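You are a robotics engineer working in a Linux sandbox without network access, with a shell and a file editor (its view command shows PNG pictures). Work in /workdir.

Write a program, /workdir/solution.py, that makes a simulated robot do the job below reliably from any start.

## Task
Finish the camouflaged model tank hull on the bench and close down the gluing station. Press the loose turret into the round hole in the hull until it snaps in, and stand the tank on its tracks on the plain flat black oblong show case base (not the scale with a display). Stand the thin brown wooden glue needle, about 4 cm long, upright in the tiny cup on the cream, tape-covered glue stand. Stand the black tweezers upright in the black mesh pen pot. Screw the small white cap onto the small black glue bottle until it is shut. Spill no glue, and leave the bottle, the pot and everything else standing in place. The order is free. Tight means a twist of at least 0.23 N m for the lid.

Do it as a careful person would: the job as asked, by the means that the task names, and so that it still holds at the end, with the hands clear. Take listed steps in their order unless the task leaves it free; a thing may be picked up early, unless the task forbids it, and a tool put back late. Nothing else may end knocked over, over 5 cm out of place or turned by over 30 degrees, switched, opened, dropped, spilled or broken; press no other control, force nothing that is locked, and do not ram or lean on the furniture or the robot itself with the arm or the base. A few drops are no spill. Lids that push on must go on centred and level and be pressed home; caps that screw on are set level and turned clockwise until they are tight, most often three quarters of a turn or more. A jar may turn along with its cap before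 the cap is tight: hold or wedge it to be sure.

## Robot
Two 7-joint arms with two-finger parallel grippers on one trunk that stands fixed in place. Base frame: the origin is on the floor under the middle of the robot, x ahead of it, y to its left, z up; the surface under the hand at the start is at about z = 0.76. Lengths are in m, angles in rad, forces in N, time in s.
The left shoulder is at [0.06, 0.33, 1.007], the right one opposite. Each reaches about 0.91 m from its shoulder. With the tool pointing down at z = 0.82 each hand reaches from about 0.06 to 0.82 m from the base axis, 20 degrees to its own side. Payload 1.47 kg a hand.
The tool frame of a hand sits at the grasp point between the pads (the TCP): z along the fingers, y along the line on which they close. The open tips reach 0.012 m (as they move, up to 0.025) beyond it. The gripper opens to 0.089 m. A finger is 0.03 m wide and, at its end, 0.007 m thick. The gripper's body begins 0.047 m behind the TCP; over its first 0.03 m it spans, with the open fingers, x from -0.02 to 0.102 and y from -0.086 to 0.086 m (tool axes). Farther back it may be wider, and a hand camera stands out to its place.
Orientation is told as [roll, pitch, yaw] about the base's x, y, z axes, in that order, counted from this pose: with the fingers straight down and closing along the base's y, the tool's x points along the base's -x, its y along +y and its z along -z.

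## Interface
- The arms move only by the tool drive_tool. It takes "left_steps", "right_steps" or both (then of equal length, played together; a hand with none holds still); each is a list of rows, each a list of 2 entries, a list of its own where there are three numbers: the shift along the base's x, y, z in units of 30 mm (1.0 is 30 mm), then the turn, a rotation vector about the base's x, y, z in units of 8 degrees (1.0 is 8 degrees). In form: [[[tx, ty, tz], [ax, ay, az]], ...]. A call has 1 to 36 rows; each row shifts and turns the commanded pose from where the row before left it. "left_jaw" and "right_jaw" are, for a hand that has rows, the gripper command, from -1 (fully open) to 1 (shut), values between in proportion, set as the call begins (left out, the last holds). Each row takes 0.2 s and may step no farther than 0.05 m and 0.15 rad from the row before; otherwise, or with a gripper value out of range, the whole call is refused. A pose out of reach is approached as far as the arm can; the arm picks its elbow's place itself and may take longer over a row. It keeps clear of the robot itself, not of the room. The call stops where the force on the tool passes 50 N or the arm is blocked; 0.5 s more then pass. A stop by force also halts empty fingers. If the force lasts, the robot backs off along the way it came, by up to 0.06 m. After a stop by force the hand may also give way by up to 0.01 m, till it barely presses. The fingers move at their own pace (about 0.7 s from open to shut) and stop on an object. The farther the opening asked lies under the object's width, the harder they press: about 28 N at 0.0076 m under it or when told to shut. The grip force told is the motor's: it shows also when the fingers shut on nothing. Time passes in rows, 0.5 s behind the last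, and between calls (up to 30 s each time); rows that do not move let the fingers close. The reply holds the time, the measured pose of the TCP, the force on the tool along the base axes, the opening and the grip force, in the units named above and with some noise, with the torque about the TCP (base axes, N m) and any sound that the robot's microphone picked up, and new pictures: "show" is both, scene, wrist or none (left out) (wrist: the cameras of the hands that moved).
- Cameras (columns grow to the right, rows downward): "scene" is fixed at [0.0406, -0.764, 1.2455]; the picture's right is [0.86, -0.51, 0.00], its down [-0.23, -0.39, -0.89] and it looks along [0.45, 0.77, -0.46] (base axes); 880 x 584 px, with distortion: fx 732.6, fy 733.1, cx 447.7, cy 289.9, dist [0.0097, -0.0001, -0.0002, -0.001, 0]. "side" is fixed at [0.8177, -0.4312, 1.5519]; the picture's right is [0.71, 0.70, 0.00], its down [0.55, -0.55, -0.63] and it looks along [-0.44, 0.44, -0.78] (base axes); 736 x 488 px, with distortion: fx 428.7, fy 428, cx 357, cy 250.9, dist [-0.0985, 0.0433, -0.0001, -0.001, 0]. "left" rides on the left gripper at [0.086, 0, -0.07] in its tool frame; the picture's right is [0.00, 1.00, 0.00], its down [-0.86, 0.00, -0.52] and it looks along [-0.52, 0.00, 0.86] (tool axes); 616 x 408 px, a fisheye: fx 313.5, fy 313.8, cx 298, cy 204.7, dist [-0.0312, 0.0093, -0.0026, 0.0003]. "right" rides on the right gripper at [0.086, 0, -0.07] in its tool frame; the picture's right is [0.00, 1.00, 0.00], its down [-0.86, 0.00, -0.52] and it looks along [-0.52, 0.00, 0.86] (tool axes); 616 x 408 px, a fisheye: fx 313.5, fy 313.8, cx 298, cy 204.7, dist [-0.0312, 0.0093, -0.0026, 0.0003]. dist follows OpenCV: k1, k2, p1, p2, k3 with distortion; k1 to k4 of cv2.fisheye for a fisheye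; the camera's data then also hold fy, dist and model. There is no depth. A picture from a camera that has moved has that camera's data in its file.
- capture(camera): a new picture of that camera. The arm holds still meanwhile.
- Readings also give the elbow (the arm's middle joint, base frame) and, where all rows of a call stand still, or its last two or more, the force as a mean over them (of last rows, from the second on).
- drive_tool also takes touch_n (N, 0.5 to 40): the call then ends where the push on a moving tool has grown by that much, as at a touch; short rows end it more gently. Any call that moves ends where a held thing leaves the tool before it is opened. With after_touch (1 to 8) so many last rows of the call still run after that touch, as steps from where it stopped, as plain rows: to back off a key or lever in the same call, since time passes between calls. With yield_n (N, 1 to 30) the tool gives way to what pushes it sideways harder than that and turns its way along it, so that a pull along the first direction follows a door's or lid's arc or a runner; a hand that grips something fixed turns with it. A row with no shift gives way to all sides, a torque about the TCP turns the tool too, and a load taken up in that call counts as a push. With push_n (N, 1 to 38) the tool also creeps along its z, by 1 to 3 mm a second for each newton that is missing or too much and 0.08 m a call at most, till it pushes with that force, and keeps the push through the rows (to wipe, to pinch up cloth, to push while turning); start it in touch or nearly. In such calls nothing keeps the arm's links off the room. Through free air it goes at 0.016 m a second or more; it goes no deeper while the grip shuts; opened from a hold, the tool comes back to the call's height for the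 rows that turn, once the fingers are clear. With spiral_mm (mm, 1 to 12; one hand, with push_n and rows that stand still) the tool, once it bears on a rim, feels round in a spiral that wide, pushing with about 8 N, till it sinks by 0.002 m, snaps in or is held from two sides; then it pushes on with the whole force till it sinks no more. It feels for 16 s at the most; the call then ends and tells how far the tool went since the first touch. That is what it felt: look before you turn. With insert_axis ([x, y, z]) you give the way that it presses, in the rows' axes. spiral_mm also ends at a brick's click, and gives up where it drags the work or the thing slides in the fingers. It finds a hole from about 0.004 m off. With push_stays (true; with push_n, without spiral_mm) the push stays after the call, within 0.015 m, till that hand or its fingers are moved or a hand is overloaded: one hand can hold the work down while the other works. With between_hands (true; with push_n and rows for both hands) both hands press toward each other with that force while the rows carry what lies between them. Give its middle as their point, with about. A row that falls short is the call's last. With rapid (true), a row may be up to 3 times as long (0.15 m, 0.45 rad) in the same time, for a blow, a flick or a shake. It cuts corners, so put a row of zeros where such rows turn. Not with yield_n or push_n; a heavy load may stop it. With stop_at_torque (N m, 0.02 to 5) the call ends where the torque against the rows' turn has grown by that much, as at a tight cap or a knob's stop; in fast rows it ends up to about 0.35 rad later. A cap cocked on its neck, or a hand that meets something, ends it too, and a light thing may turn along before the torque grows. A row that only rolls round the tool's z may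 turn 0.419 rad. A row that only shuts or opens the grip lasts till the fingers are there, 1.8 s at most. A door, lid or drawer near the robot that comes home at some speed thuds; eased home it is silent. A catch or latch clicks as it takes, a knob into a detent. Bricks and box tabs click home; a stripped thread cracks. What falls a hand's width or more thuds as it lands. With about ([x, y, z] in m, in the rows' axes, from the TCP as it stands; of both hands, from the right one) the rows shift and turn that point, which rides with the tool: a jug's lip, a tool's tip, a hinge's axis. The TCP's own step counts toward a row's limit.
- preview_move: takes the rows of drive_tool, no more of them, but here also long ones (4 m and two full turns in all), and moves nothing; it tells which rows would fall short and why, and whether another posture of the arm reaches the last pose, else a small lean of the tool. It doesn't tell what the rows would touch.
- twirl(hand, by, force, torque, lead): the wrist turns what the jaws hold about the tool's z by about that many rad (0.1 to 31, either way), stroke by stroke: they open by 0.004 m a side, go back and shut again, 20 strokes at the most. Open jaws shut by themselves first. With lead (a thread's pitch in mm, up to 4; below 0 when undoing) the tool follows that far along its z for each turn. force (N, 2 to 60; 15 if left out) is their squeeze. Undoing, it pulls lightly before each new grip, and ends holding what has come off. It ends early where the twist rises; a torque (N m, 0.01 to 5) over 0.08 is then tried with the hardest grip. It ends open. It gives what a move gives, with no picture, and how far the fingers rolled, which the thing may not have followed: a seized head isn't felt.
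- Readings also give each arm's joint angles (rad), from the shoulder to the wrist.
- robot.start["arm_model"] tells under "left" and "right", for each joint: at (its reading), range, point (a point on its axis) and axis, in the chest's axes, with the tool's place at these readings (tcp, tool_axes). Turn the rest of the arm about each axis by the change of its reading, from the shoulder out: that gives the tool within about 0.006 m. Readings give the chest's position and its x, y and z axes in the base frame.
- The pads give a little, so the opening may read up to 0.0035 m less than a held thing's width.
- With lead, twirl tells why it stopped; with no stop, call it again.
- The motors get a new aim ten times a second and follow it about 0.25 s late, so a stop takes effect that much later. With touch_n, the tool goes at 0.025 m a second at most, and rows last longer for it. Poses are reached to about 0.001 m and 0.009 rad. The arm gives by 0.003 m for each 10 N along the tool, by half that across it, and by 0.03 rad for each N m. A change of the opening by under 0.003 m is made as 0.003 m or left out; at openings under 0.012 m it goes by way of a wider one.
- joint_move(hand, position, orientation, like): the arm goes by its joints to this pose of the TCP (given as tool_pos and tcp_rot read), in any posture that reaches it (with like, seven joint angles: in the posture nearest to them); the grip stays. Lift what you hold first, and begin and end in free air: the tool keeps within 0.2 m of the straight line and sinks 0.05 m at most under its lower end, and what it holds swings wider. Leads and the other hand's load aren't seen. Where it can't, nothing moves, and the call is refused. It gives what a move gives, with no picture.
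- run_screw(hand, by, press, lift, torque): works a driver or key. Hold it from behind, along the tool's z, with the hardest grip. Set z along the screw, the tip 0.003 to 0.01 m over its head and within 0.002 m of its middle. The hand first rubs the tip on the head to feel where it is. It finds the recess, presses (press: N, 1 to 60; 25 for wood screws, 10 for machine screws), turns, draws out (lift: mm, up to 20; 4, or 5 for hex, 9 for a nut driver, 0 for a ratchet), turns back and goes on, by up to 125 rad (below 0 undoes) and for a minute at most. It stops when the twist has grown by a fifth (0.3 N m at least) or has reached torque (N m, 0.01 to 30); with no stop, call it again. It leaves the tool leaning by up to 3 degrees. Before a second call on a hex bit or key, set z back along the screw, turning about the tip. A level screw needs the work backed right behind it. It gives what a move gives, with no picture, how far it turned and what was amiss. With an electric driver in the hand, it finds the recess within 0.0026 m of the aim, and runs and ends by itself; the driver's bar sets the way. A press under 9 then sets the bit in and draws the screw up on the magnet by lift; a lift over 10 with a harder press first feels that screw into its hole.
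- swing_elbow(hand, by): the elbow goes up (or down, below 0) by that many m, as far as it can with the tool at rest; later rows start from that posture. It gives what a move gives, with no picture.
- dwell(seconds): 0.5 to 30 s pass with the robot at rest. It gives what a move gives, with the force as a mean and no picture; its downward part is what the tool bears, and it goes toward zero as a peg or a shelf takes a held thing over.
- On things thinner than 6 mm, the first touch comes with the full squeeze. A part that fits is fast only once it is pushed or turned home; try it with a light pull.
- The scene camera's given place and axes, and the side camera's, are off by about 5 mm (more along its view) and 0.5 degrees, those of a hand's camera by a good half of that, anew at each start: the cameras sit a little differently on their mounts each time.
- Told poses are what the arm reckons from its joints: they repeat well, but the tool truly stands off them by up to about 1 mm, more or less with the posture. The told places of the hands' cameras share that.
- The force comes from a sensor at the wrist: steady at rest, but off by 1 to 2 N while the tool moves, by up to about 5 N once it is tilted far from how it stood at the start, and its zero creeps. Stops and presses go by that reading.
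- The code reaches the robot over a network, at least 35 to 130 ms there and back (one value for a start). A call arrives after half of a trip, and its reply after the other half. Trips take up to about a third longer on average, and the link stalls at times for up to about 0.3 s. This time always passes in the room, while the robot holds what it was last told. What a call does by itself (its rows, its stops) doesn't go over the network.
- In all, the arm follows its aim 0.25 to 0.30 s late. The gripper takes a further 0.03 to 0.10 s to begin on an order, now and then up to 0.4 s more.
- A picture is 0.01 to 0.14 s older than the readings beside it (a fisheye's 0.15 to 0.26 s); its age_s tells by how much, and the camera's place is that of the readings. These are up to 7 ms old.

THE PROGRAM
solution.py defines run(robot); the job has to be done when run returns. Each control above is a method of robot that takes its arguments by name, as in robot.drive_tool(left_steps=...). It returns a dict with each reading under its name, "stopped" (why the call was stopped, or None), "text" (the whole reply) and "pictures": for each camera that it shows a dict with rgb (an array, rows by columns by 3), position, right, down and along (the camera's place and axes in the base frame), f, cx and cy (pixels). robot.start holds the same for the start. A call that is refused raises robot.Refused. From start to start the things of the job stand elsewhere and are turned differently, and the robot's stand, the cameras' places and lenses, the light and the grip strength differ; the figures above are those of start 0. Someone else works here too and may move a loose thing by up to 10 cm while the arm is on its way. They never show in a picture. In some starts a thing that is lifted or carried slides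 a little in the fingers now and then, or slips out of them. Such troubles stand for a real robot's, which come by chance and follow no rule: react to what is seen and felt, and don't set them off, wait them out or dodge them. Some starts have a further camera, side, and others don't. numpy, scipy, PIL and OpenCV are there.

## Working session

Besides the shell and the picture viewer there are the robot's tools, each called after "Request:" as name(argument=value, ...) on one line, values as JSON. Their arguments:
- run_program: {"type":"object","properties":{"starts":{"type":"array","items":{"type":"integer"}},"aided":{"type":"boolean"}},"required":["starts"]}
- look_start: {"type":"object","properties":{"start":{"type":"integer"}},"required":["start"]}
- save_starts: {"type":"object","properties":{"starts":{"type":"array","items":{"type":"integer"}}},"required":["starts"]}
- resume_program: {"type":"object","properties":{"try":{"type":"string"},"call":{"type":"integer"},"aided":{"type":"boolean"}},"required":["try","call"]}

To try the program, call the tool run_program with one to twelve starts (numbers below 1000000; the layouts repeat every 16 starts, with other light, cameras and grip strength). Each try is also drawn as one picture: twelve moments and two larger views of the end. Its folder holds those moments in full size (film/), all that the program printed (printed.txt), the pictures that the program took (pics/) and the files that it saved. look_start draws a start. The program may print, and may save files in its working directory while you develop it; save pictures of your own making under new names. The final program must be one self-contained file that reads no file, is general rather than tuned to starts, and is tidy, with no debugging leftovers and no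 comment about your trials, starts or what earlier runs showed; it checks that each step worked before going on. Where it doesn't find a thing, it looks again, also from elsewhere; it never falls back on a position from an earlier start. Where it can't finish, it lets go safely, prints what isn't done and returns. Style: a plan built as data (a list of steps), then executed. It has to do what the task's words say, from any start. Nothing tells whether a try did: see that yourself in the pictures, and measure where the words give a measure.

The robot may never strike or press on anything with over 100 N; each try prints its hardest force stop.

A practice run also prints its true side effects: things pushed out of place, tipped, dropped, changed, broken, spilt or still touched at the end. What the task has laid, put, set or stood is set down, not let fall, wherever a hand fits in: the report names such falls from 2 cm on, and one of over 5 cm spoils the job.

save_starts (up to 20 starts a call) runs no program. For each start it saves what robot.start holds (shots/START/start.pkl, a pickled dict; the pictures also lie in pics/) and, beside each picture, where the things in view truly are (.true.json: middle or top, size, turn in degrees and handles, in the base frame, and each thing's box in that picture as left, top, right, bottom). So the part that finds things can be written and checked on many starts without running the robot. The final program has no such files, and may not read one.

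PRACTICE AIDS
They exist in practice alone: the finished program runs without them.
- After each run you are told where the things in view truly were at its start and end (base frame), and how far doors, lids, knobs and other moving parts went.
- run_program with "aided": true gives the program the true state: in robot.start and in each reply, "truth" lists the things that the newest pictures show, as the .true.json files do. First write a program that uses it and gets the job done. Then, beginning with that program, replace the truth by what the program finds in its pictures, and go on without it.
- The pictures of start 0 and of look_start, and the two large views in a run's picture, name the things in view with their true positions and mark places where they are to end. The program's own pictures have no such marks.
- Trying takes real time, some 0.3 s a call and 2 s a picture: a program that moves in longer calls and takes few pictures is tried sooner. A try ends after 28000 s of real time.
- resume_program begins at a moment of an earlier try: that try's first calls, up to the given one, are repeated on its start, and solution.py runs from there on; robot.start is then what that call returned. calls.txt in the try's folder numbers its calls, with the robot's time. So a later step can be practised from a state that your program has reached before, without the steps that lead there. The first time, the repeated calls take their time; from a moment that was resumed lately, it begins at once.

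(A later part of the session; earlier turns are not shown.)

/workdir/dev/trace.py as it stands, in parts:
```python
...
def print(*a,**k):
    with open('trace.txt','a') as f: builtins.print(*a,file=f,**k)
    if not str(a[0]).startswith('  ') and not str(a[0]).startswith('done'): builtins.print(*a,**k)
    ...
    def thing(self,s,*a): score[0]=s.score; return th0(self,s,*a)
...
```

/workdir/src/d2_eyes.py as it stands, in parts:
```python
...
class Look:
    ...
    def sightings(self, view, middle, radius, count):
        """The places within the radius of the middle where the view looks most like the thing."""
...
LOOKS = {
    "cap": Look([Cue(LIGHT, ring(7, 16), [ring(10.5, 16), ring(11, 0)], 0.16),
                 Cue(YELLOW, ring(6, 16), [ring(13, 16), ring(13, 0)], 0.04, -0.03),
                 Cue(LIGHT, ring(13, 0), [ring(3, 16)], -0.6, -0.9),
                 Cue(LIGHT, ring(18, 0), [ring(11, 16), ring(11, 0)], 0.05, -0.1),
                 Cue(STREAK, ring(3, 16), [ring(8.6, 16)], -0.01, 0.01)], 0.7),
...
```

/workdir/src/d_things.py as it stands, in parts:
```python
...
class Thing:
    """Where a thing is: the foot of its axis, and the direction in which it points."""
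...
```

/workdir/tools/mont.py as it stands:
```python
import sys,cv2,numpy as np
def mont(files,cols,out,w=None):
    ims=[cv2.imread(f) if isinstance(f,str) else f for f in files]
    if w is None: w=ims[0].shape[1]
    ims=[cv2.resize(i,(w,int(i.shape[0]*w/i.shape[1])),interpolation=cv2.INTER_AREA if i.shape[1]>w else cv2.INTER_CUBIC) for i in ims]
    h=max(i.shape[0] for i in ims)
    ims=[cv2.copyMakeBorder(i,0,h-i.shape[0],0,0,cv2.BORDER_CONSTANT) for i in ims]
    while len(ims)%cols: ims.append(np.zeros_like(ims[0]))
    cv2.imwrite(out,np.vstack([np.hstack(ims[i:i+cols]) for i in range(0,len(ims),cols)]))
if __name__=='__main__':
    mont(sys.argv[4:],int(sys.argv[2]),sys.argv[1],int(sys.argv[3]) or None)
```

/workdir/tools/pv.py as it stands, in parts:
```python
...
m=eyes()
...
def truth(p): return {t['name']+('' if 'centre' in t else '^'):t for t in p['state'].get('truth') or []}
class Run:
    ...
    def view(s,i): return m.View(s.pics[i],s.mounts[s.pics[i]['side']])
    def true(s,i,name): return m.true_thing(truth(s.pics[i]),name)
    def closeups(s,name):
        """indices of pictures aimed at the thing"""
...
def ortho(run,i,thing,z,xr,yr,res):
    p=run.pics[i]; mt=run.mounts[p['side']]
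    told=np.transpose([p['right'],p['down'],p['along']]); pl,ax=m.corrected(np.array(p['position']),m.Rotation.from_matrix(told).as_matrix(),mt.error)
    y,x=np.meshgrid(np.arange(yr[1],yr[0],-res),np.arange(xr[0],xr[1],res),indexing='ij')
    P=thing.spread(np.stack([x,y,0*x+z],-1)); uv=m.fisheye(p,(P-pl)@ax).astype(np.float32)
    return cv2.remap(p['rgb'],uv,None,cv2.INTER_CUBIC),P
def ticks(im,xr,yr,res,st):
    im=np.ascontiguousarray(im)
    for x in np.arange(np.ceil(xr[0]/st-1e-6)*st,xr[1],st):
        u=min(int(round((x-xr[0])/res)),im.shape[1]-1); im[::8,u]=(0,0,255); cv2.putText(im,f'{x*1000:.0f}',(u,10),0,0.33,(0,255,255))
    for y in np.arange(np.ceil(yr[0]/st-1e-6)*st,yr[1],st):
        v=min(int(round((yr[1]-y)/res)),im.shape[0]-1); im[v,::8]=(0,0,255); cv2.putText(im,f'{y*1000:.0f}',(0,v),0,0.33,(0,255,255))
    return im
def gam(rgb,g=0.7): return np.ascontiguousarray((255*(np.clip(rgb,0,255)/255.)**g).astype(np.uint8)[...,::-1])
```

View /workdir/view/a.png

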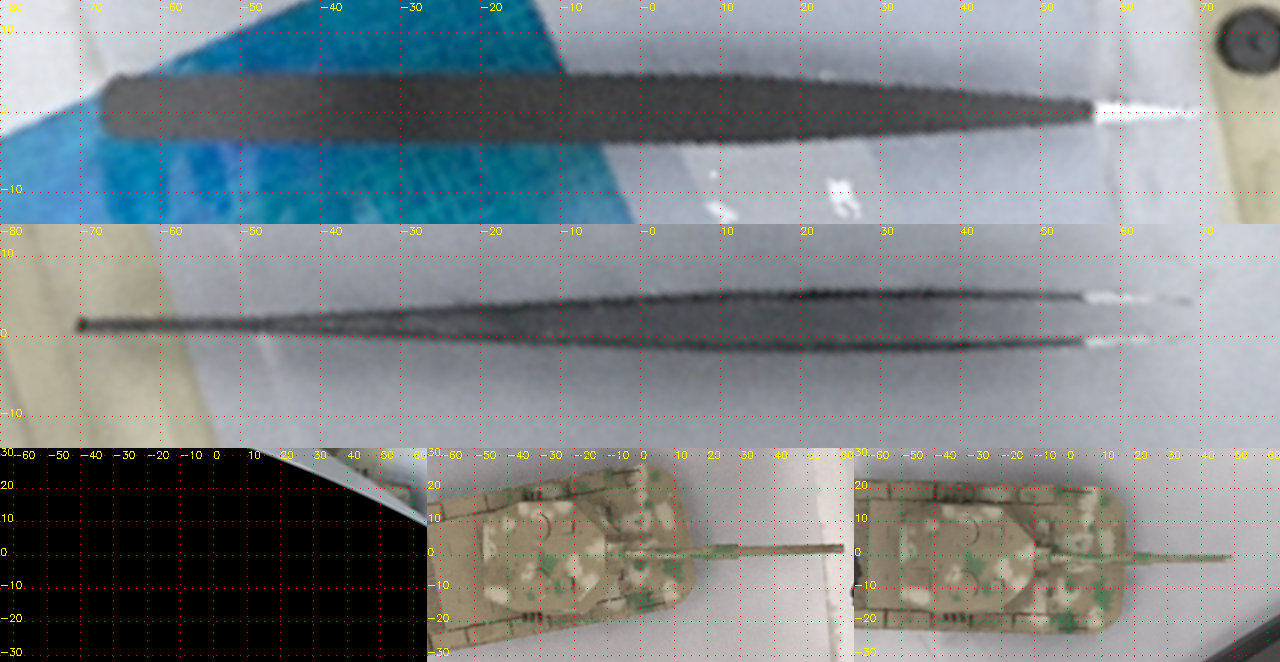

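```bash
cd /workdir; export OMP_NUM_THREADS=1; cat > /tmp/f.py <<'E'
import sys; sys.path.insert(0,'/workdir/tools')
from pv import *
xr,yr=(-0.032,0.032),(-0.022,0.022); row=[]
for run in('044_start18','042_start29','035_start9'):
    r=Run('runs/'+run); i=r.closeups('turret')[0]; L=m.LOOKS['turret']; t=r.true(i,'turret'); s=L.sightings(r.view(i),t.spot,0.01,1)[0]; th=L.thing(s,t.angle); th.place[2]=t.place[2]
    row.append(ticks(gam(ortho(r,i,th,0.016,xr,yr,0.00015)[0],0.8),xr,yr,0.00015,0.005))
a=np.hstack(row)[:,:1280]
r=Run('runs/037_start25'); L=[(i,truth(p)['model turret'],np.hypot(*(np.array(p['position'])-truth(p)['model turret']['centre'])[:2])) for i,p in enumerate(r.pics) if 'model turret' in truth(p) and truth(p)['model turret']['tilt']>100]
L.sort(key=lambda x:x[2]); row=[]; xr,yr=(-0.064,0.064),(-0.04,0.04)
for i,T,d in L[:3]:
    print(i,T,d,r.pics[i]['position'])
    th=m.Thing(np.array([*T['centre'][:2],m.BENCH]),math.radians(T['yaw']-90)); row.append(ticks(gam(ortho(r,i,th,0.014,xr,yr,0.0003)[0]),xr,yr,0.0003,0.01))
cv2.imwrite('view/a.png',np.vstack([a,np.hstack(row)[:,:a.shape[1]]]))
E
python /tmp/f.py
```

```text
35 {'name': 'model turret', 'centre': [0.366, 0.002, 0.775], 'size': [0.036, 0.105, 0.018], 'yaw': -60.0, 'tilt': 172, 'foot_top_z': [0.76, 0.791]} 0.11246234925520628 [0.3103 0.0997 1.0803]
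46 {'name': 'model turret', 'centre': [0.366, 0.002, 0.775], 'size': [0.036, 0.105, 0.018], 'yaw': -60.0, 'tilt': 172, 'foot_top_z': [0.76, 0.791]} 0.11261123389786651 [0.31   0.0997 1.0787]
57 {'name': 'model turret', 'centre': [0.366, 0.002, 0.775], 'size': [0.036, 0.105, 0.018], 'yaw': -60.0, 'tilt': 172, 'foot_top_z': [0.76, 0.791]} 0.11286071061268398 [0.3095 0.0997 1.0787]
```

View /workdir/view/a.png

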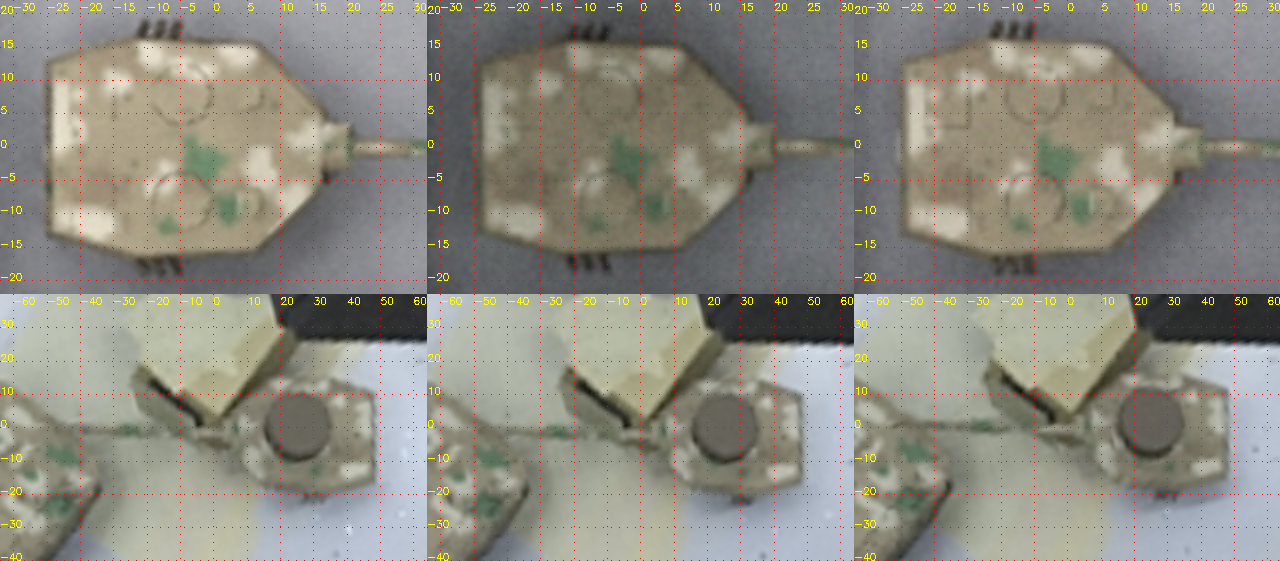

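```bash
cd /workdir && wc -l src/*.py && cat src/a_head.py src/b_arm.py
```

```text
  116 src/a_head.py
  172 src/b_arm.py
  340 src/c_hand.py
  306 src/d2_eyes.py
   47 src/d_things.py
  156 src/e_bench.py
  376 src/f_job.py
 1513 total
"""Finish the model tank and close down the gluing station.

A tool pose is the array (x, y, z, heading, tilt).  The jaws always close along a level line.  The
heading is the compass direction of the hand's camera side; the tilt is 0 with the fingers straight
down and grows as the camera side rises.  Lengths are in m, angles in rad.
"""
import math
import warnings
from dataclasses import dataclass, replace
from functools import lru_cache

import cv2
import numpy as np
from scipy import ndimage
from scipy.optimize import least_squares
from scipy.spatial.transform import Rotation

BENCH = 0.76            # height of the bench top
CLUTTER = 0.779         # only the fingers go below this height
AIRY = 1.0              # height at which an arm may change its posture
WIDE_OPEN = 0.0888
DEG = math.pi / 180
UP = np.array([0.0, 0.0, 1.0])


class Setback(Exception):
    """A step did not work; the message says how that showed."""


class Slip(Setback):
    """A thing has left the fingers."""


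class Missing(Setback):
    """The things with these names could not be found."""

    def __str__(self):
        return "nowhere to be seen: " + ", ".join(self.args)


# ------------------------------------------------------------------------------------- geometry

def norm(v, **kw):
    return np.linalg.norm(v, axis=-1, **kw)


def wrap(angle):
    return (angle + math.pi) % math.tau - math.pi


def compass(angle):
    """Level unit vector(s) at the angle from the base's x."""
    angle = np.asarray(angle, float)
    return np.stack([np.cos(angle), np.sin(angle), 0 * angle], -1)


def bearing(v):
    return math.atan2(v[1], v[0])


def circle(count):
    return np.arange(count) * math.tau / count


def level(p, z):
    return np.array([p[0], p[1], z])


def turn(axis, angle):
    """Rotation matrices about the coordinate axis with this index."""
    angle = np.asarray(angle, float)
    i, j = (axis + 1) % 3, (axis + 2) % 3
    m = np.zeros(angle.shape + (3, 3))
    m[..., axis, axis] = 1
    m[..., i, i] = m[..., j, j] = np.cos(angle)
    m[..., j, i] = np.sin(angle)
    m[..., i, j] = -m[..., j, i]
    return m


def tool_axes(pose):
    return turn(2, pose[..., 3]) @ turn(1, -pose[..., 4]) * [1, -1, -1]


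def pose_for(point, heading, tilt=0.0, spot=(0.0, 0.0, 0.0)):
    """The pose that brings a spot, given in tool axes, to the point."""
    pose = np.array([*point, heading, tilt], float)
    pose[:3] -= tool_axes(pose) @ spot
    return pose


def moved(pose, shift):
    return pose + np.r_[shift, 0, 0]


def raised(pose, height):
    return moved(pose, UP * max(height - pose[2], 0))


def between(keys, count):
    """The keys (next to last axis) joined by straight lines of so many steps each."""
    keys = np.asarray(keys, float)
    share = np.arange(1, count + 1)[:, None] / count
    legs = keys[..., :-1, None, :] + share * np.diff(keys, axis=-2)[..., None, :]
    return np.concatenate([keys[..., :1, :], legs.reshape(*keys.shape[:-2], -1, keys.shape[-1])], -2)


def oblong(length, width, start=None):
    """Corners of a rectangle along x, centred unless its start is given."""
    x = -length / 2 if start is None else start
    return np.array([[x, -width / 2], [x + length, -width / 2], [x + length, width / 2], [x, width / 2]])


def disc(radius, count=24):
    return radius * compass(circle(count))[:, :2]


# ------------------------------------------------------------------------------ arms and the room

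FINGERS, BODY, LINKS = slice(0, 46), slice(46, 66), slice(66, 74)     # the balls round a whole arm


def tip_reach(gap):
    """How far the fingertips stand out beyond the TCP at this opening."""
    return float(np.interp(gap, [0, 0.011, 0.022, 0.045, 0.067, WIDE_OPEN],
                           [0.0244, 0.025, 0.0253, 0.0236, 0.0195, 0.0124]))


def hand_balls(gap):
    """Balls (x, y, z, radius; tool axes) that cover the fingers, and those of the rest of the hand."""
    tip, y = tip_reach(gap), gap / 2
    fingers = [(x, y + 0.0035, tip - back, 0.0035)
               for x in (-0.012, -0.004, 0.004, 0.012) for back in (0.0035, 0.013, 0.025, 0.037)]
    fingers += [(x, y + 0.008, tip - back, 0.005) for x in (-0.004, 0.004) for back in (0.012, 0.024, 0.036)]
    fingers += [(0, y + 0.014, tip - 0.05, 0.012)]
    body = [(0, 0.04 + 0.41 * gap, -0.04 - 0.3 * gap, 0.013), (0, 0.02 + 0.25 * gap, -0.045, 0.014),
            (0, 0.032, -0.067, 0.023), (0, 0.011, -0.067, 0.023), (0, 0.024, -0.1, 0.03), (0, 0.014, -0.135, 0.039)]
    fingers, body = (np.vstack([part, np.multiply(part, [1, -1, 1, 1])]) for part in (fingers, body))
    middle = [(-0.037, 0, -0.099, 0.022), (-0.036, 0, -0.112, 0.021), (-0.015, 0, -0.08, 0.022), (0.09, 0, -0.08, 0.019),
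              (0.07, 0, -0.097, 0.01), (0.05, 0, -0.111, 0.01), (0, 0, -0.18, 0.05), (0, 0, -0.23, 0.05)]
    return fingers, np.vstack([body, middle])


def carried(balls, place, axes):
    """Tool-frame balls in the base frame, for any array of tool places and axes."""
    centres = place[..., None, :] + balls[:, :3] @ np.swapaxes(axes, -1, -2)
    return np.concatenate([centres, np.broadcast_to(balls[:, 3:], centres.shape[:-1] + (1,))], -1)


def ball_gap(a, b):
    """Least distance between two sets of balls (next to last axis)."""
    a, b = a.astype(np.float32), b.astype(np.float32)
    apart = a[..., :3] @ np.swapaxes(-2 * b[..., :3], -1, -2)
    apart += (a[..., :3] ** 2).sum(-1)[..., :, None]
    apart += (b[..., :3] ** 2).sum(-1)[..., None, :] + 1e-6
    np.sqrt(apart, out=apart)
    apart -= a[..., :, None, 3]
    apart -= b[..., None, :, 3]
    return apart.reshape(*apart.shape[:-2], apart.shape[-2] * apart.shape[-1]).min(-1)


class Chain:
    """Kinematics of one arm; every method takes whole arrays of postures."""

    UPPER = np.array([0.0525, 0, 0.293])
    FORE = np.array([-0.0775, 0, 0.3425])
    HAND = np.array([-0.076, 0, 0.2468])
    FLIP = np.diag([-1.0, -1.0, 1.0])

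    def __init__(self, model, chest):
        self.shoulder = np.add(model["point"][0], chest)
        self.limits = np.array(model["range"])
        self.limits[3, 0] = 0.48                # the arm is stretched straight at 0.4
        self.sign = np.ones(7)
        self.sign[::2] = np.sign(model["axis"][0][2])

    def forward(self, q):
        """Place and axes of the tool, the elbow, the wrist, and the axes of the seven links."""
        links, axes = [], np.eye(3)
        for joint in range(7):
            axes = axes @ turn(2 - joint % 2, q[..., joint] * self.sign[joint])
            links.append(axes)
        elbow = self.shoulder + links[2] @ self.UPPER
        wrist = elbow + links[3] @ self.FORE
        return wrist + links[5] @ self.HAND, axes @ self.FLIP, elbow, wrist, links

    def postures(self, pose):
        """All postures that reach the pose, on a grid of angles of the last joint."""
        q7 = np.linspace(*self.limits[6], 240)
        r6 = tool_axes(pose) @ self.FLIP @ turn(2, -q7)
        span = pose[:3] - r6 @ self.HAND - self.shoulder
        length = norm(span, keepdims=True)
        a, b = norm(self.UPPER), norm(self.FORE)
        found = []
        with np.errstate(invalid="ignore", divide="ignore"):
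            q4 = (np.arccos((length[:, 0] ** 2 - a * a - b * b) / (2 * a * b))
                  + math.atan2(*self.UPPER[::2]) - math.atan2(*self.FORE[::2]))
            bend = turn(1, q4)
            u, u3 = span / length, (self.UPPER + bend @ self.FORE) / length
            v3 = np.cross([0, 1, 0], u3)
            along = (u * r6[:, :, 1]).sum(1, keepdims=True)
            across = r6[:, :, 1] - along * u
            size = norm(across, keepdims=True)
            cos = -((bend[:, :, 2] * u3).sum(1) / (bend[:, :, 2] * v3).sum(1))[:, None] * along / size
            for side in (1, -1):
                v = (cos * across + side * np.sqrt(1 - cos ** 2) * np.cross(u, across)) / size
                r3 = np.stack([u, v, np.cross(u, v)], 2) @ np.stack([u3, v3, np.cross(u3, v3)], 1)
                rest = np.swapaxes(r3 @ bend, 1, 2) @ r6
                q5, q6 = np.arctan2(-rest[:, 0, 1], rest[:, 1, 1]), np.arctan2(-rest[:, 2, 0], rest[:, 2, 2])
                for k in (1, -1):
                    found.append(np.c_[np.arctan2(k * r3[:, 1, 2], k * r3[:, 0, 2]), k * np.arccos(r3[:, 2, 2]),
                                       np.arctan2(k * r3[:, 2, 1], -k * r3[:, 2, 0]), q4, q5, q6, q7])
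            q = np.vstack(found) * self.sign
            return q[self.leeway(q).min(1) > 0.15]

    def good_postures(self, pose, count):
        """The most relaxed postures at the pose, unlike each other."""
        q, chosen = self.postures(pose), []
        q = q[np.argsort(self.strain(q))]
        while len(q) and len(chosen) < count:
            chosen.append(q[0])
            q = q[norm(q - q[0]) > 1.0]
        return chosen

    def leeway(self, q):
        return np.minimum(q - self.limits[:, 0], self.limits[:, 1] - q)

    def strain(self, q):
        """How awkward a posture is: joints near their limits, a low elbow, twisted arms."""
        low_elbow = self.shoulder[2] + 0.3 - self.forward(q)[2][..., 2]
        return (12 * (np.clip(0.45 - self.leeway(q), 0, None) ** 2).sum(-1) + 2 * low_elbow
                + 0.05 * q[..., 2] ** 2 + 0.02 * q[..., 4] ** 2)

    def follow(self, q, path):
        """The postures through which the robot's least-motion control takes q along the paths."""
        goal_axes, trail, miss = tool_axes(path), [], 0
        for step in range(path.shape[-2]):
            for _ in range(2):
                place, axes, elbow, wrist, links = self.forward(q)
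                pivots = np.stack([self.shoulder + 0 * place] * 3 + [elbow, wrist, wrist, place], -2)
                spins = np.stack([link[..., 2 - j % 2] for j, link in enumerate(links)], -2) * self.sign[:, None]
                rates = np.concatenate([np.cross(spins, place[..., None, :] - pivots), spins], -1)
                twist = np.cross(axes, goal_axes[..., step, :, :], axis=-2).sum(-1) / 2
                error = np.concatenate([path[..., step, :3] - place, twist], -1)
                square = np.swapaxes(rates, -1, -2) @ rates + 1e-5 * np.eye(6)
                q = q + (rates @ np.linalg.solve(square, error[..., None]))[..., 0]
            trail.append(q)
            miss = np.maximum(miss, norm(error[..., :3]))
        return np.stack(trail, -2), miss

    def link_balls(self, q):
        """Balls round the upper arm (three), the forearm (three) and the wrist (two)."""
        _, _, elbow, wrist, links = self.forward(q)
        knee = elbow + links[3][..., 0] * self.FORE[0]
        centres = [self.shoulder + 0 * elbow, (self.shoulder + elbow) / 2, elbow, 0.8 * knee + 0.2 * wrist,
                   0.55 * knee + 0.45 * wrist, 0.25 * knee + 0.75 * wrist, wrist, wrist + links[5][..., 0] * self.HAND[0]]
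        radii = np.broadcast_to([0.075, 0.075, 0.075, 0.06, 0.055, 0.055, 0.06, 0.05], elbow.shape[:-1] + (8,))
        return np.concatenate([np.stack(centres, -2), radii[..., None]], -1)


class Room:
    """What stands on the bench, as outlines with heights, for measuring clearances."""

    CELL, CORNER, CELLS = 0.002, np.array([-0.1, -0.9]), (600, 900)

    def __init__(self, blocks):
        cells = {}
        for outline, top in blocks:
            corners = np.round((outline - self.CORNER)[:, ::-1] / self.CELL).astype(np.int32)
            cells.setdefault(top, []).append(corners.tobytes())
        self.layers = [(np.float32(top), self.distances(*outlines)) for top, outlines in cells.items()]

    @staticmethod
    @lru_cache(32)
    def distances(*outlines):
        """For each cell, the square of the level distance to the nearest of the outlines."""
        free = np.ones(Room.CELLS, np.uint8)
        for outline in outlines:
            cv2.fillPoly(free, [np.frombuffer(outline, np.int32).reshape(-1, 2)], 0)
        return (cv2.distanceTransform(free, cv2.DIST_L2, 5).ravel() * np.float32(Room.CELL)) ** 2

    def clearance(self, balls, floor=-1.0):
        cell = np.clip(np.round((balls[..., :2] - self.CORNER) / self.CELL).astype(int), 0, np.subtract(self.CELLS, 1))
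        cell, z = cell[..., 0] * self.CELLS[1] + cell[..., 1], balls[..., 2].astype(np.float32)
        square = np.full_like(z, np.inf)
        for top, aside in self.layers:
            np.minimum(square, aside[cell] + np.maximum(z - top, 0) ** 2, out=square)
        return (np.minimum(np.sqrt(square), z - floor) - balls[..., 3]).min(-1)
```

```bash
cd /workdir && cat src/c_hand.py src/d_things.py
```

```text
# --------------------------------------------------------------------------------------- motion

DOWNWARD = np.diag([-1.0, 1.0, -1.0])       # tool axes at roll, pitch and yaw 0
TRUNK = np.array([(0.06, y, z, 0.065) for y in (0.33, -0.33) for z in (0.78, 0.86, 0.94)]
                 + [(-0.1, 0, z, 0.04) for z in np.arange(0.8, 1.6, 0.06)])
NO_LOAD = np.zeros((0, 4))
HEADROOM = 0.012                            # least clearance of the fingers and their load in flight
FLIGHT_LEVELS = [0.82, 0.835, 0.85, 0.88, 0.92, 0.97, 1.03, 1.1]


@dataclass
class Way:
    """One way of doing something: the poses that a hand goes through, and what speaks against it."""
    hand: "Hand"
    poses: list
    gap: float
    cost: float = 0.0


@dataclass
class Route:
    """How a hand gets to a way and on through it: the key poses, and the trail of its postures."""
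    cost: float
    way: Way
    keys: list
    by_joints: bool                         # whether it first has to go by its joints to the trail's start
    trail: np.ndarray = None


def rows_through(place, axes, poses):
    """The shifts and turns that lead from the place and axes through the poses."""
    turns = tool_axes(poses) @ np.swapaxes([axes, *tool_axes(poses[:-1])], 1, 2)
    return np.c_[np.diff([place, *poses[:, :3]], axis=0), Rotation.from_matrix(turns).as_rotvec()]


def in_short_rows(rows):
    """The same motion, with rows that are too long for the robot cut into equal parts."""
    parts = np.maximum(np.ceil(np.maximum(norm(rows[:, :3]) / 0.049, norm(rows[:, 3:]) / 0.148)), 1).astype(int)
    return list(np.repeat(rows / parts[:, None], parts, 0))


def penalty(clearance, least, ample):
    """0 with ample clearance, rising to 3 at the least that is allowed, endless below that."""
    return np.where(clearance < least, np.inf, 3 * np.clip((ample - clearance) / (ample - least), 0, 1) ** 2)


def crowding(arms, other):
    """Penalty for how close an arm, in any array of postures, comes to the other; both are given as balls."""
    cost = penalty(np.minimum(ball_gap(arms[..., LINKS, :], other), ball_gap(arms, other[LINKS])), 0.04, 0.08)
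    close = norm(arms[..., 0, :3] - other[0, :3]) < 0.35
    near = arms[close]
    bodies = np.minimum(ball_gap(near[:, BODY], other[:LINKS.start]), ball_gap(near[:, FINGERS], other[BODY]))
    cost[close] += penalty(bodies, 0.004, 0.03) + penalty(ball_gap(near[:, FINGERS], other[FINGERS]), 0.0, 0.005)
    return cost


def flight_cost(room, place, axes, gap, load):
    """Penalty for how close a hand and its load come to things at these places in the air."""
    fingers, body = hand_balls(gap)
    ends = room.clearance(carried(np.vstack([fingers, load]), place, axes), CLUTTER)
    return (penalty(room.clearance(carried(body, place, axes), CLUTTER), 0.005, 0.03)
            + np.where(ends < HEADROOM, np.inf, 0))


class Hand:
    """One arm with its gripper: readings, straight moves, and routes that keep clear of everything."""

    def __init__(self, robot, side, readings):
        self.robot, self.side, self.readings = robot, side, readings
        self.chain = Chain(robot.start["arm_model"][side], robot.start["chest position"])
        self.other = None
        self.hold = None                        # what the hand has picked up
        self.aim = None                         # the commanded place and axes, while they are known
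        self.rest = np.array([0.3, math.copysign(0.44, self.chain.shoulder[1]), 1.12])

    def read(self, name):
        return np.array(self.readings[f"{self.side}_{name}"])

    place = property(lambda self: self.read("tool_pos"))
    axes = property(lambda self: Rotation.from_euler("xyz", self.read("tcp_rot")).as_matrix() @ DOWNWARD)
    joints = property(lambda self: self.read("joint angles"))
    gap = property(lambda self: float(self.read("finger_gap")))
    load = property(lambda self: self.hold.balls if self.hold else NO_LOAD)
    airy = property(lambda self: AIRY + len(self.load) * 0.008)

    @property
    def pose(self):
        axes = self.axes
        return np.r_[self.place, math.atan2(axes[0, 1], -axes[1, 1]), math.atan2(axes[2, 0], -axes[2, 2])]

    def call(self, control, **arguments):
        try:
            reply = getattr(self.robot, control)(**arguments)
        except self.robot.Refused as refusal:
            raise Setback(f"{control} was refused: {refusal}") from None
        self.readings.update(reply)
        return reply

    def picture(self):
        return self.robot.capture(camera=self.side)["pictures"][self.side]

    def steps(self, rows):
        """The robot's form of the rows; here a row is a shift in m and a rotation vector in rad."""
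        return {f"{self.side}_steps": [[(row[:3] / 0.03).tolist(), (row[3:] / (8 * DEG)).tolist()]
                                       for row in np.asarray(rows, float)]}

    def drive(self, rows, gap=None, **options):
        options.update(self.steps(rows))
        if gap is not None:
            options[f"{self.side}_jaw"] = float(np.clip(1 - 2 * gap / WIDE_OPEN, -1, 1))
        aim, self.aim = self.aim, None
        reply = self.call("drive_tool", **options)
        self.check_hold()
        if gap is not None and not reply["stopped"]:
            self.aim = aim
        return reply

    def check_hold(self):
        if self.hold and self.gap < self.hold.width / 2:
            raise Slip(f"the {self.hold.name} slipped out of the fingers")

    def set_gap(self, gap):
        self.drive(np.zeros((1, 6)), gap)

    def line(self, *poses, step=None, **options):
        """Straight through the poses, turning the short way round; tells why it stopped, if it did."""
        step = step or (0.03 if self.hold else 0.04)
        keys = np.array([self.pose, *poses])
        keys[:, 3] = np.unwrap(keys[:, 3])
        (place, axes), rows = self.aim or (self.place, self.axes), []
        for a, b in zip(keys, keys[1:]):
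            count = max(math.ceil(norm(b[:3] - a[:3]) / step), math.ceil(norm(b[3:] - a[3:]) / 0.13), 1)
            if rows and rows[-1][:3] @ (b - a)[:3] < 0.9 * norm(rows[-1][:3]) * norm((b - a)[:3]):
                rows.append(np.zeros(6))        # the arm would cut the corner otherwise
            rows += in_short_rows(rows_through(place, axes, between([a, b], count)[1:]))
            place, axes = b[:3], tool_axes(b)
        for first in range(0, len(rows), 36):
            reply = self.drive(rows[first:first + 36], **options)
            if reply["stopped"]:
                return reply["stopped"]
            if any("out of reach" in key for key in reply):
                raise Setback(f"the {self.side} arm was at the end of its reach")
        self.aim = place, axes
        return None

    def go(self, *poses, **options):
        """Like line, but the hand has to get there."""
        for _ in range(3):
            stopped = self.line(*poses, **options)
            if stopped and "left the tool" not in stopped:
                raise Setback(f"the {self.side} hand was {stopped}")
            if not stopped:
                if norm(self.place - poses[-1][:3]) < 0.002 and abs(self.axes - tool_axes(poses[-1])).max() < 0.03:
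                    return
                self.aim, poses = None, poses[-1:]
        raise Setback(f"the {self.side} hand did not reach its place")

    def touch(self, pose, force=3.0):
        """Slowly toward the pose; tells whether something was met on the way."""
        return bool(self.line(pose, step=0.004, touch_n=force))

    def press(self, rows, force):
        """Push down with the force through the rows, then ease off."""
        self.drive(rows, push_n=force)
        self.drive([[0, 0, 0.0003 * max(self.lift() - 3, 0), 0, 0, 0]])

    def lift(self):
        """The steady upward force on the hand."""
        self.drive(np.zeros((4, 6)))
        return self.read("mean force")[2]

    def balls(self, q=None, gap=None):
        """Balls round the whole arm, as it stands unless told otherwise."""
        q = self.joints if q is None else q
        hand = carried(np.vstack(hand_balls(self.gap if gap is None else gap)), *self.chain.forward(q)[:2])
        return np.concatenate([hand, self.chain.link_balls(q)], -2)

    def arm_cost(self, room, trails, gap):
        """Penalty for trails of postures: strain, and closeness to the room and to the robot.

        A trail that begins in the present posture may take a few steps to get out of a tight spot.
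        """
        balls = self.balls(trails, gap)
        body, links = balls[..., BODY, :], balls[..., LINKS, :]
        own = np.minimum(ball_gap(np.concatenate([balls[..., :LINKS.start:3, :], links[..., 2:, :]], -2), TRUNK),
                         ball_gap(body, links[..., :4, :]))
        cost = (penalty(room.clearance(links[..., 1:, :], CLUTTER), 0.01, 0.04) + penalty(own, 0.0, 0.03)
                + penalty(self.chain.leeway(trails).min(-1), 0.12, 0.3) / 3 + self.chain.strain(trails))
        cost += crowding(balls, self.other.balls())
        leaving = np.logical_and.accumulate(np.isinf(cost), -1) & (norm(trails - self.joints) < 0.6)
        return 0.5 * (np.where(leaving, 3, cost).max(-1) + cost[..., -1])

    def rated(self, room, routes, postures):
        """The routes that the arm can follow from the postures, with that cost added."""
        if not routes:
            return []
        trails, miss = self.chain.follow(np.array(postures), between([route.keys for route in routes], 12))
        steps = norm(np.diff(trails, axis=1))
        costs = self.arm_cost(room, trails, max(route.way.gap for route in routes)) + 0.04 * steps.sum(1)
        costs[(miss > 0.004) | (steps.max(1) > 0.9)] = np.inf
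        return [replace(route, cost=route.cost + cost, trail=trail)
                for route, cost, trail in zip(routes, costs, trails) if np.isfinite(cost)]

    def direct_routes(self, room, ways, here, q, gap, load):
        """Routes up, across and down from the pose here, which leave the posture to the robot."""
        routes, haste = [], 2 if len(load) else 1
        for way in ways:
            first = way.poses[0]
            short = wrap(first[3] - here[3])
            for swing in (short, short - math.copysign(math.tau, short))[:1 + (abs(short) > 0.6)]:
                poses = np.add(way.poses, [0, 0, 0, here[3] + swing - first[3], 0])
                heights = np.unique(np.maximum(FLIGHT_LEVELS, min(here[2], first[2])))
                legs = np.array([[here, raised(here, z), raised(poses[0], z), poses[0]] for z in heights])
                paths = between(legs[:, 1:], 14)
                cost = flight_cost(room, paths[..., :3], tool_axes(paths), gap, load).max(-1)
                cost += haste * (2 * norm(np.diff(legs[..., :3], axis=1)).sum(1) + 0.15 * abs(swing))
                if np.isfinite(cost.min()):
                    routes.append(Route(way.cost + cost.min(), way, [*legs[cost.argmin()], *poses[1:]], False))
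        return self.rated(room, routes, [q] * len(routes))

    def joint_routes(self, room, ways):
        """Routes by the joints to a fresh posture high above each way's first pose."""
        routes, postures = [], []
        for way in ways:
            above = raised(way.poses[0], self.airy)
            for q in self.chain.good_postures(above, 4):
                effort = 2 * norm(above[:3] - self.place) + 0.1 * norm(q - self.joints) + (6 if self.hold else 0.8)
                routes.append(Route(way.cost + effort, way, [above, *way.poses], True))
                postures.append(q)
        return self.rated(room, routes, postures)

    def swing_keys(self, room, start, goal):
        """Postures through which the joints can go from start to goal, or None."""
        halfway = (start + goal) / 2
        rests = self.chain.good_postures(np.r_[self.rest, 0, 0], 3)
        for via in ([], [halfway - [0, 0.3 * np.sign(halfway[1]), 0, 0, 0, 0, 0]], *([q] for q in rests)):
            keys = np.array([start, *via, goal])
            trail = between(keys, 30)
            flight = flight_cost(room, *self.chain.forward(trail)[:2], self.gap, self.load).max()
            if np.isfinite(flight + self.arm_cost(room, trail, self.gap)):
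                return keys
        return None

    def move_joints(self, goal, depth=0):
        """Go by the joints to the posture, in halves where the robot finds no way."""
        place, axes = self.chain.forward(goal)[:2]
        with warnings.catch_warnings():
            warnings.simplefilter("ignore")     # any of the angles will do where they aren't unique
            angles = Rotation.from_matrix(axes @ DOWNWARD).as_euler("xyz")
        try:
            reply = self.call("joint_move", hand=self.side, position=place.tolist(),
                              orientation=angles.tolist(), like=goal.tolist())
        except Setback:
            if depth == 2:
                raise
            self.move_joints((self.joints + goal) / 2, depth + 1)
            return self.move_joints(goal, depth + 1)
        self.aim = None
        self.check_hold()
        if reply["stopped"]:
            raise Setback(f"the {self.side} arm was {reply['stopped']}")

    def rise(self, room):
        """Up to where the posture may change, and toward the shoulder if the arm is too short otherwise."""
        top, inward = raised(self.pose, self.airy), compass(bearing(self.chain.shoulder - self.place))
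        for pull in (0, 0.06, 0.12, 0.18):
            way = Way(self, [moved(top, inward * pull)], self.gap)
            for route in self.direct_routes(room, [way], self.pose, self.joints, self.gap, self.load):
                return self.go(*route.keys[1:])
        return self.go(top)

    def travel(self, room, route):
        """Go along the route to the first pose of its way, unless it turns out to be barred; tells which."""
        if not route.by_joints:
            rows = rows_through(self.place, self.axes, between(route.keys, 7)[1:])
            if any("fall short" in key for key in self.call("preview_move", **self.steps(rows))):
                return False
            up, across, down = route.keys[1:4]
            self.go(up, (up + across) / 2, across, down)
            return True
        self.rise(room)
        keys = self.swing_keys(room, self.joints, route.trail[0])
        if keys is None:
            return False
        for a, b in zip(keys, keys[1:]):
            for q in between([a, b], math.ceil(abs(b - a)[:6].max() / 0.7 + 0.01))[1:]:
                self.move_joints(q)
        self.go(route.way.poses[0])
        return True


def cleared(room, ways, gap, load):
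    """The ways with their first pose raised as far as it takes to fly there."""
    kept = []
    for way in ways:
        firsts = np.add(way.poses[0], np.outer(np.arange(0, 0.2, 0.005), [0, 0, 1, 0, 0]))
        cost = flight_cost(room, firsts[:, :3], tool_axes(firsts), gap, load) + 0.06 * np.arange(len(firsts))
        if np.isfinite(cost.min()):
            kept.append(replace(way, poses=[firsts[cost.argmin()], *way.poses[1:]], cost=way.cost + 0.06 * cost.argmin()))
    return kept


def feasible(room, ways):
    """The ways on which the hand itself stays clear of things, with their closeness added to the cost."""
    kept = []
    for way in ways:
        path = between([way.poses[0], *way.poses], 5)
        fingers, body = (carried(balls, path[:, :3], tool_axes(path)) for balls in hand_balls(way.gap))
        cost = (penalty(room.clearance(body, BENCH), 0.003, 0.02) + penalty(room.clearance(fingers), 0.0, 0.008)).max()
        if np.isfinite(cost):
            kept.append(replace(way, cost=way.cost + float(cost)))
    return kept


def plan_routes(room, work_room, ways, then=None):
    """Routes to the ways, the best first.

    work_room is the room without what the ways are meant to touch.  then tells, for a route, the
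    cost of what has to follow it.
    """
    routes = []
    for hand in dict.fromkeys(way.hand for way in ways):
        own = feasible(work_room, cleared(room, [way for way in ways if way.hand is hand], hand.gap, hand.load))
        routes += hand.direct_routes(room, own, hand.pose, hand.joints, hand.gap, hand.load)
        routes += hand.joint_routes(room, own)
    routes.sort(key=lambda route: route.cost)
    if then:
        whole, least = [], math.inf
        for route in routes[:150]:
            if whole and route.cost + least - 0.5 > whole[0].cost:
                break
            more = then(route)
            if np.isfinite(more):
                least = min(least, more, 3.0)
                whole = sorted(whole + [replace(route, cost=route.cost + more)], key=lambda route: route.cost)
        routes = whole
    if not routes:
        raise Setback("no arm can get there")
    return routes

# ------------------------------------------------------------------------------------ the things

@dataclass
class Thing:
    """Where a thing is: the foot of its axis, and the direction in which it points."""
    place: np.ndarray
    angle: float = 0.0

    spot = property(lambda self: complex(*self.place[:2]))

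    def point(self, along, up=0.0):
        return self.place + along * compass(self.angle) + up * UP

    def spread(self, points):
        """Points given in the thing's own axes, in the base frame."""
        n = points.shape[-1]
        return points @ turn(2, self.angle)[:n, :n].T + self.place[:n]

    def like(self, other, pose):
        """The pose that stands to this thing as the given one does to the other."""
        swing = wrap(self.angle - other.angle)
        return np.r_[self.place + turn(2, swing) @ (pose[:3] - other.place), pose[3] + swing, pose[4]]


BOTTLE_TOP, CUP_DEPTH, POT_TOP, POT_FLOOR, DECK, CASE_TOP = 0.073, 0.019, 0.098, 0.004, 0.022, 0.012
HULL = oblong(0.104, 0.05, -0.0555)         # about the hole, which lies a little toward the front
STAND = (disc(0.042), 0.006)                # about the cup that it bears

# Outlines and heights of the room that each thing takes up.
BLOCKS = {
    "cap": [(disc(0.009), 0.016)],
    "bottle": [(disc(0.014), BOTTLE_TOP)],
    "capped bottle": [(disc(0.014), 0.079)],
    "turret": [(oblong(0.046, 0.034, -0.026), 0.018), (oblong(0.08, 0.004, 0), 0.018)],
    "hull": [(HULL, DECK)],
    "tank": [(HULL, DECK), (oblong(0.052, 0.034), 0.034), (oblong(0.16, 0.004), 0.034)],
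    "case": [(oblong(0.16, 0.075), CASE_TOP)],
    "tank on its base": [(oblong(0.16, 0.075), CASE_TOP + 0.034)],
    "tweezers": [],
    "pot": [(disc(0.041), POT_TOP)],
    "filled pot": [(disc(0.052), 0.147)],
    "needle": [],
    "cup": [STAND, (disc(0.007), CUP_DEPTH)],
    "filled cup": [STAND, (disc(0.018), 0.037)],
    "curing box": [(oblong(0.19, 0.19, -0.15) + [0, 0.065], 0.111), (oblong(0.04, 0.09, 0.04) + [0, 0.065], 0.055)],
}
```

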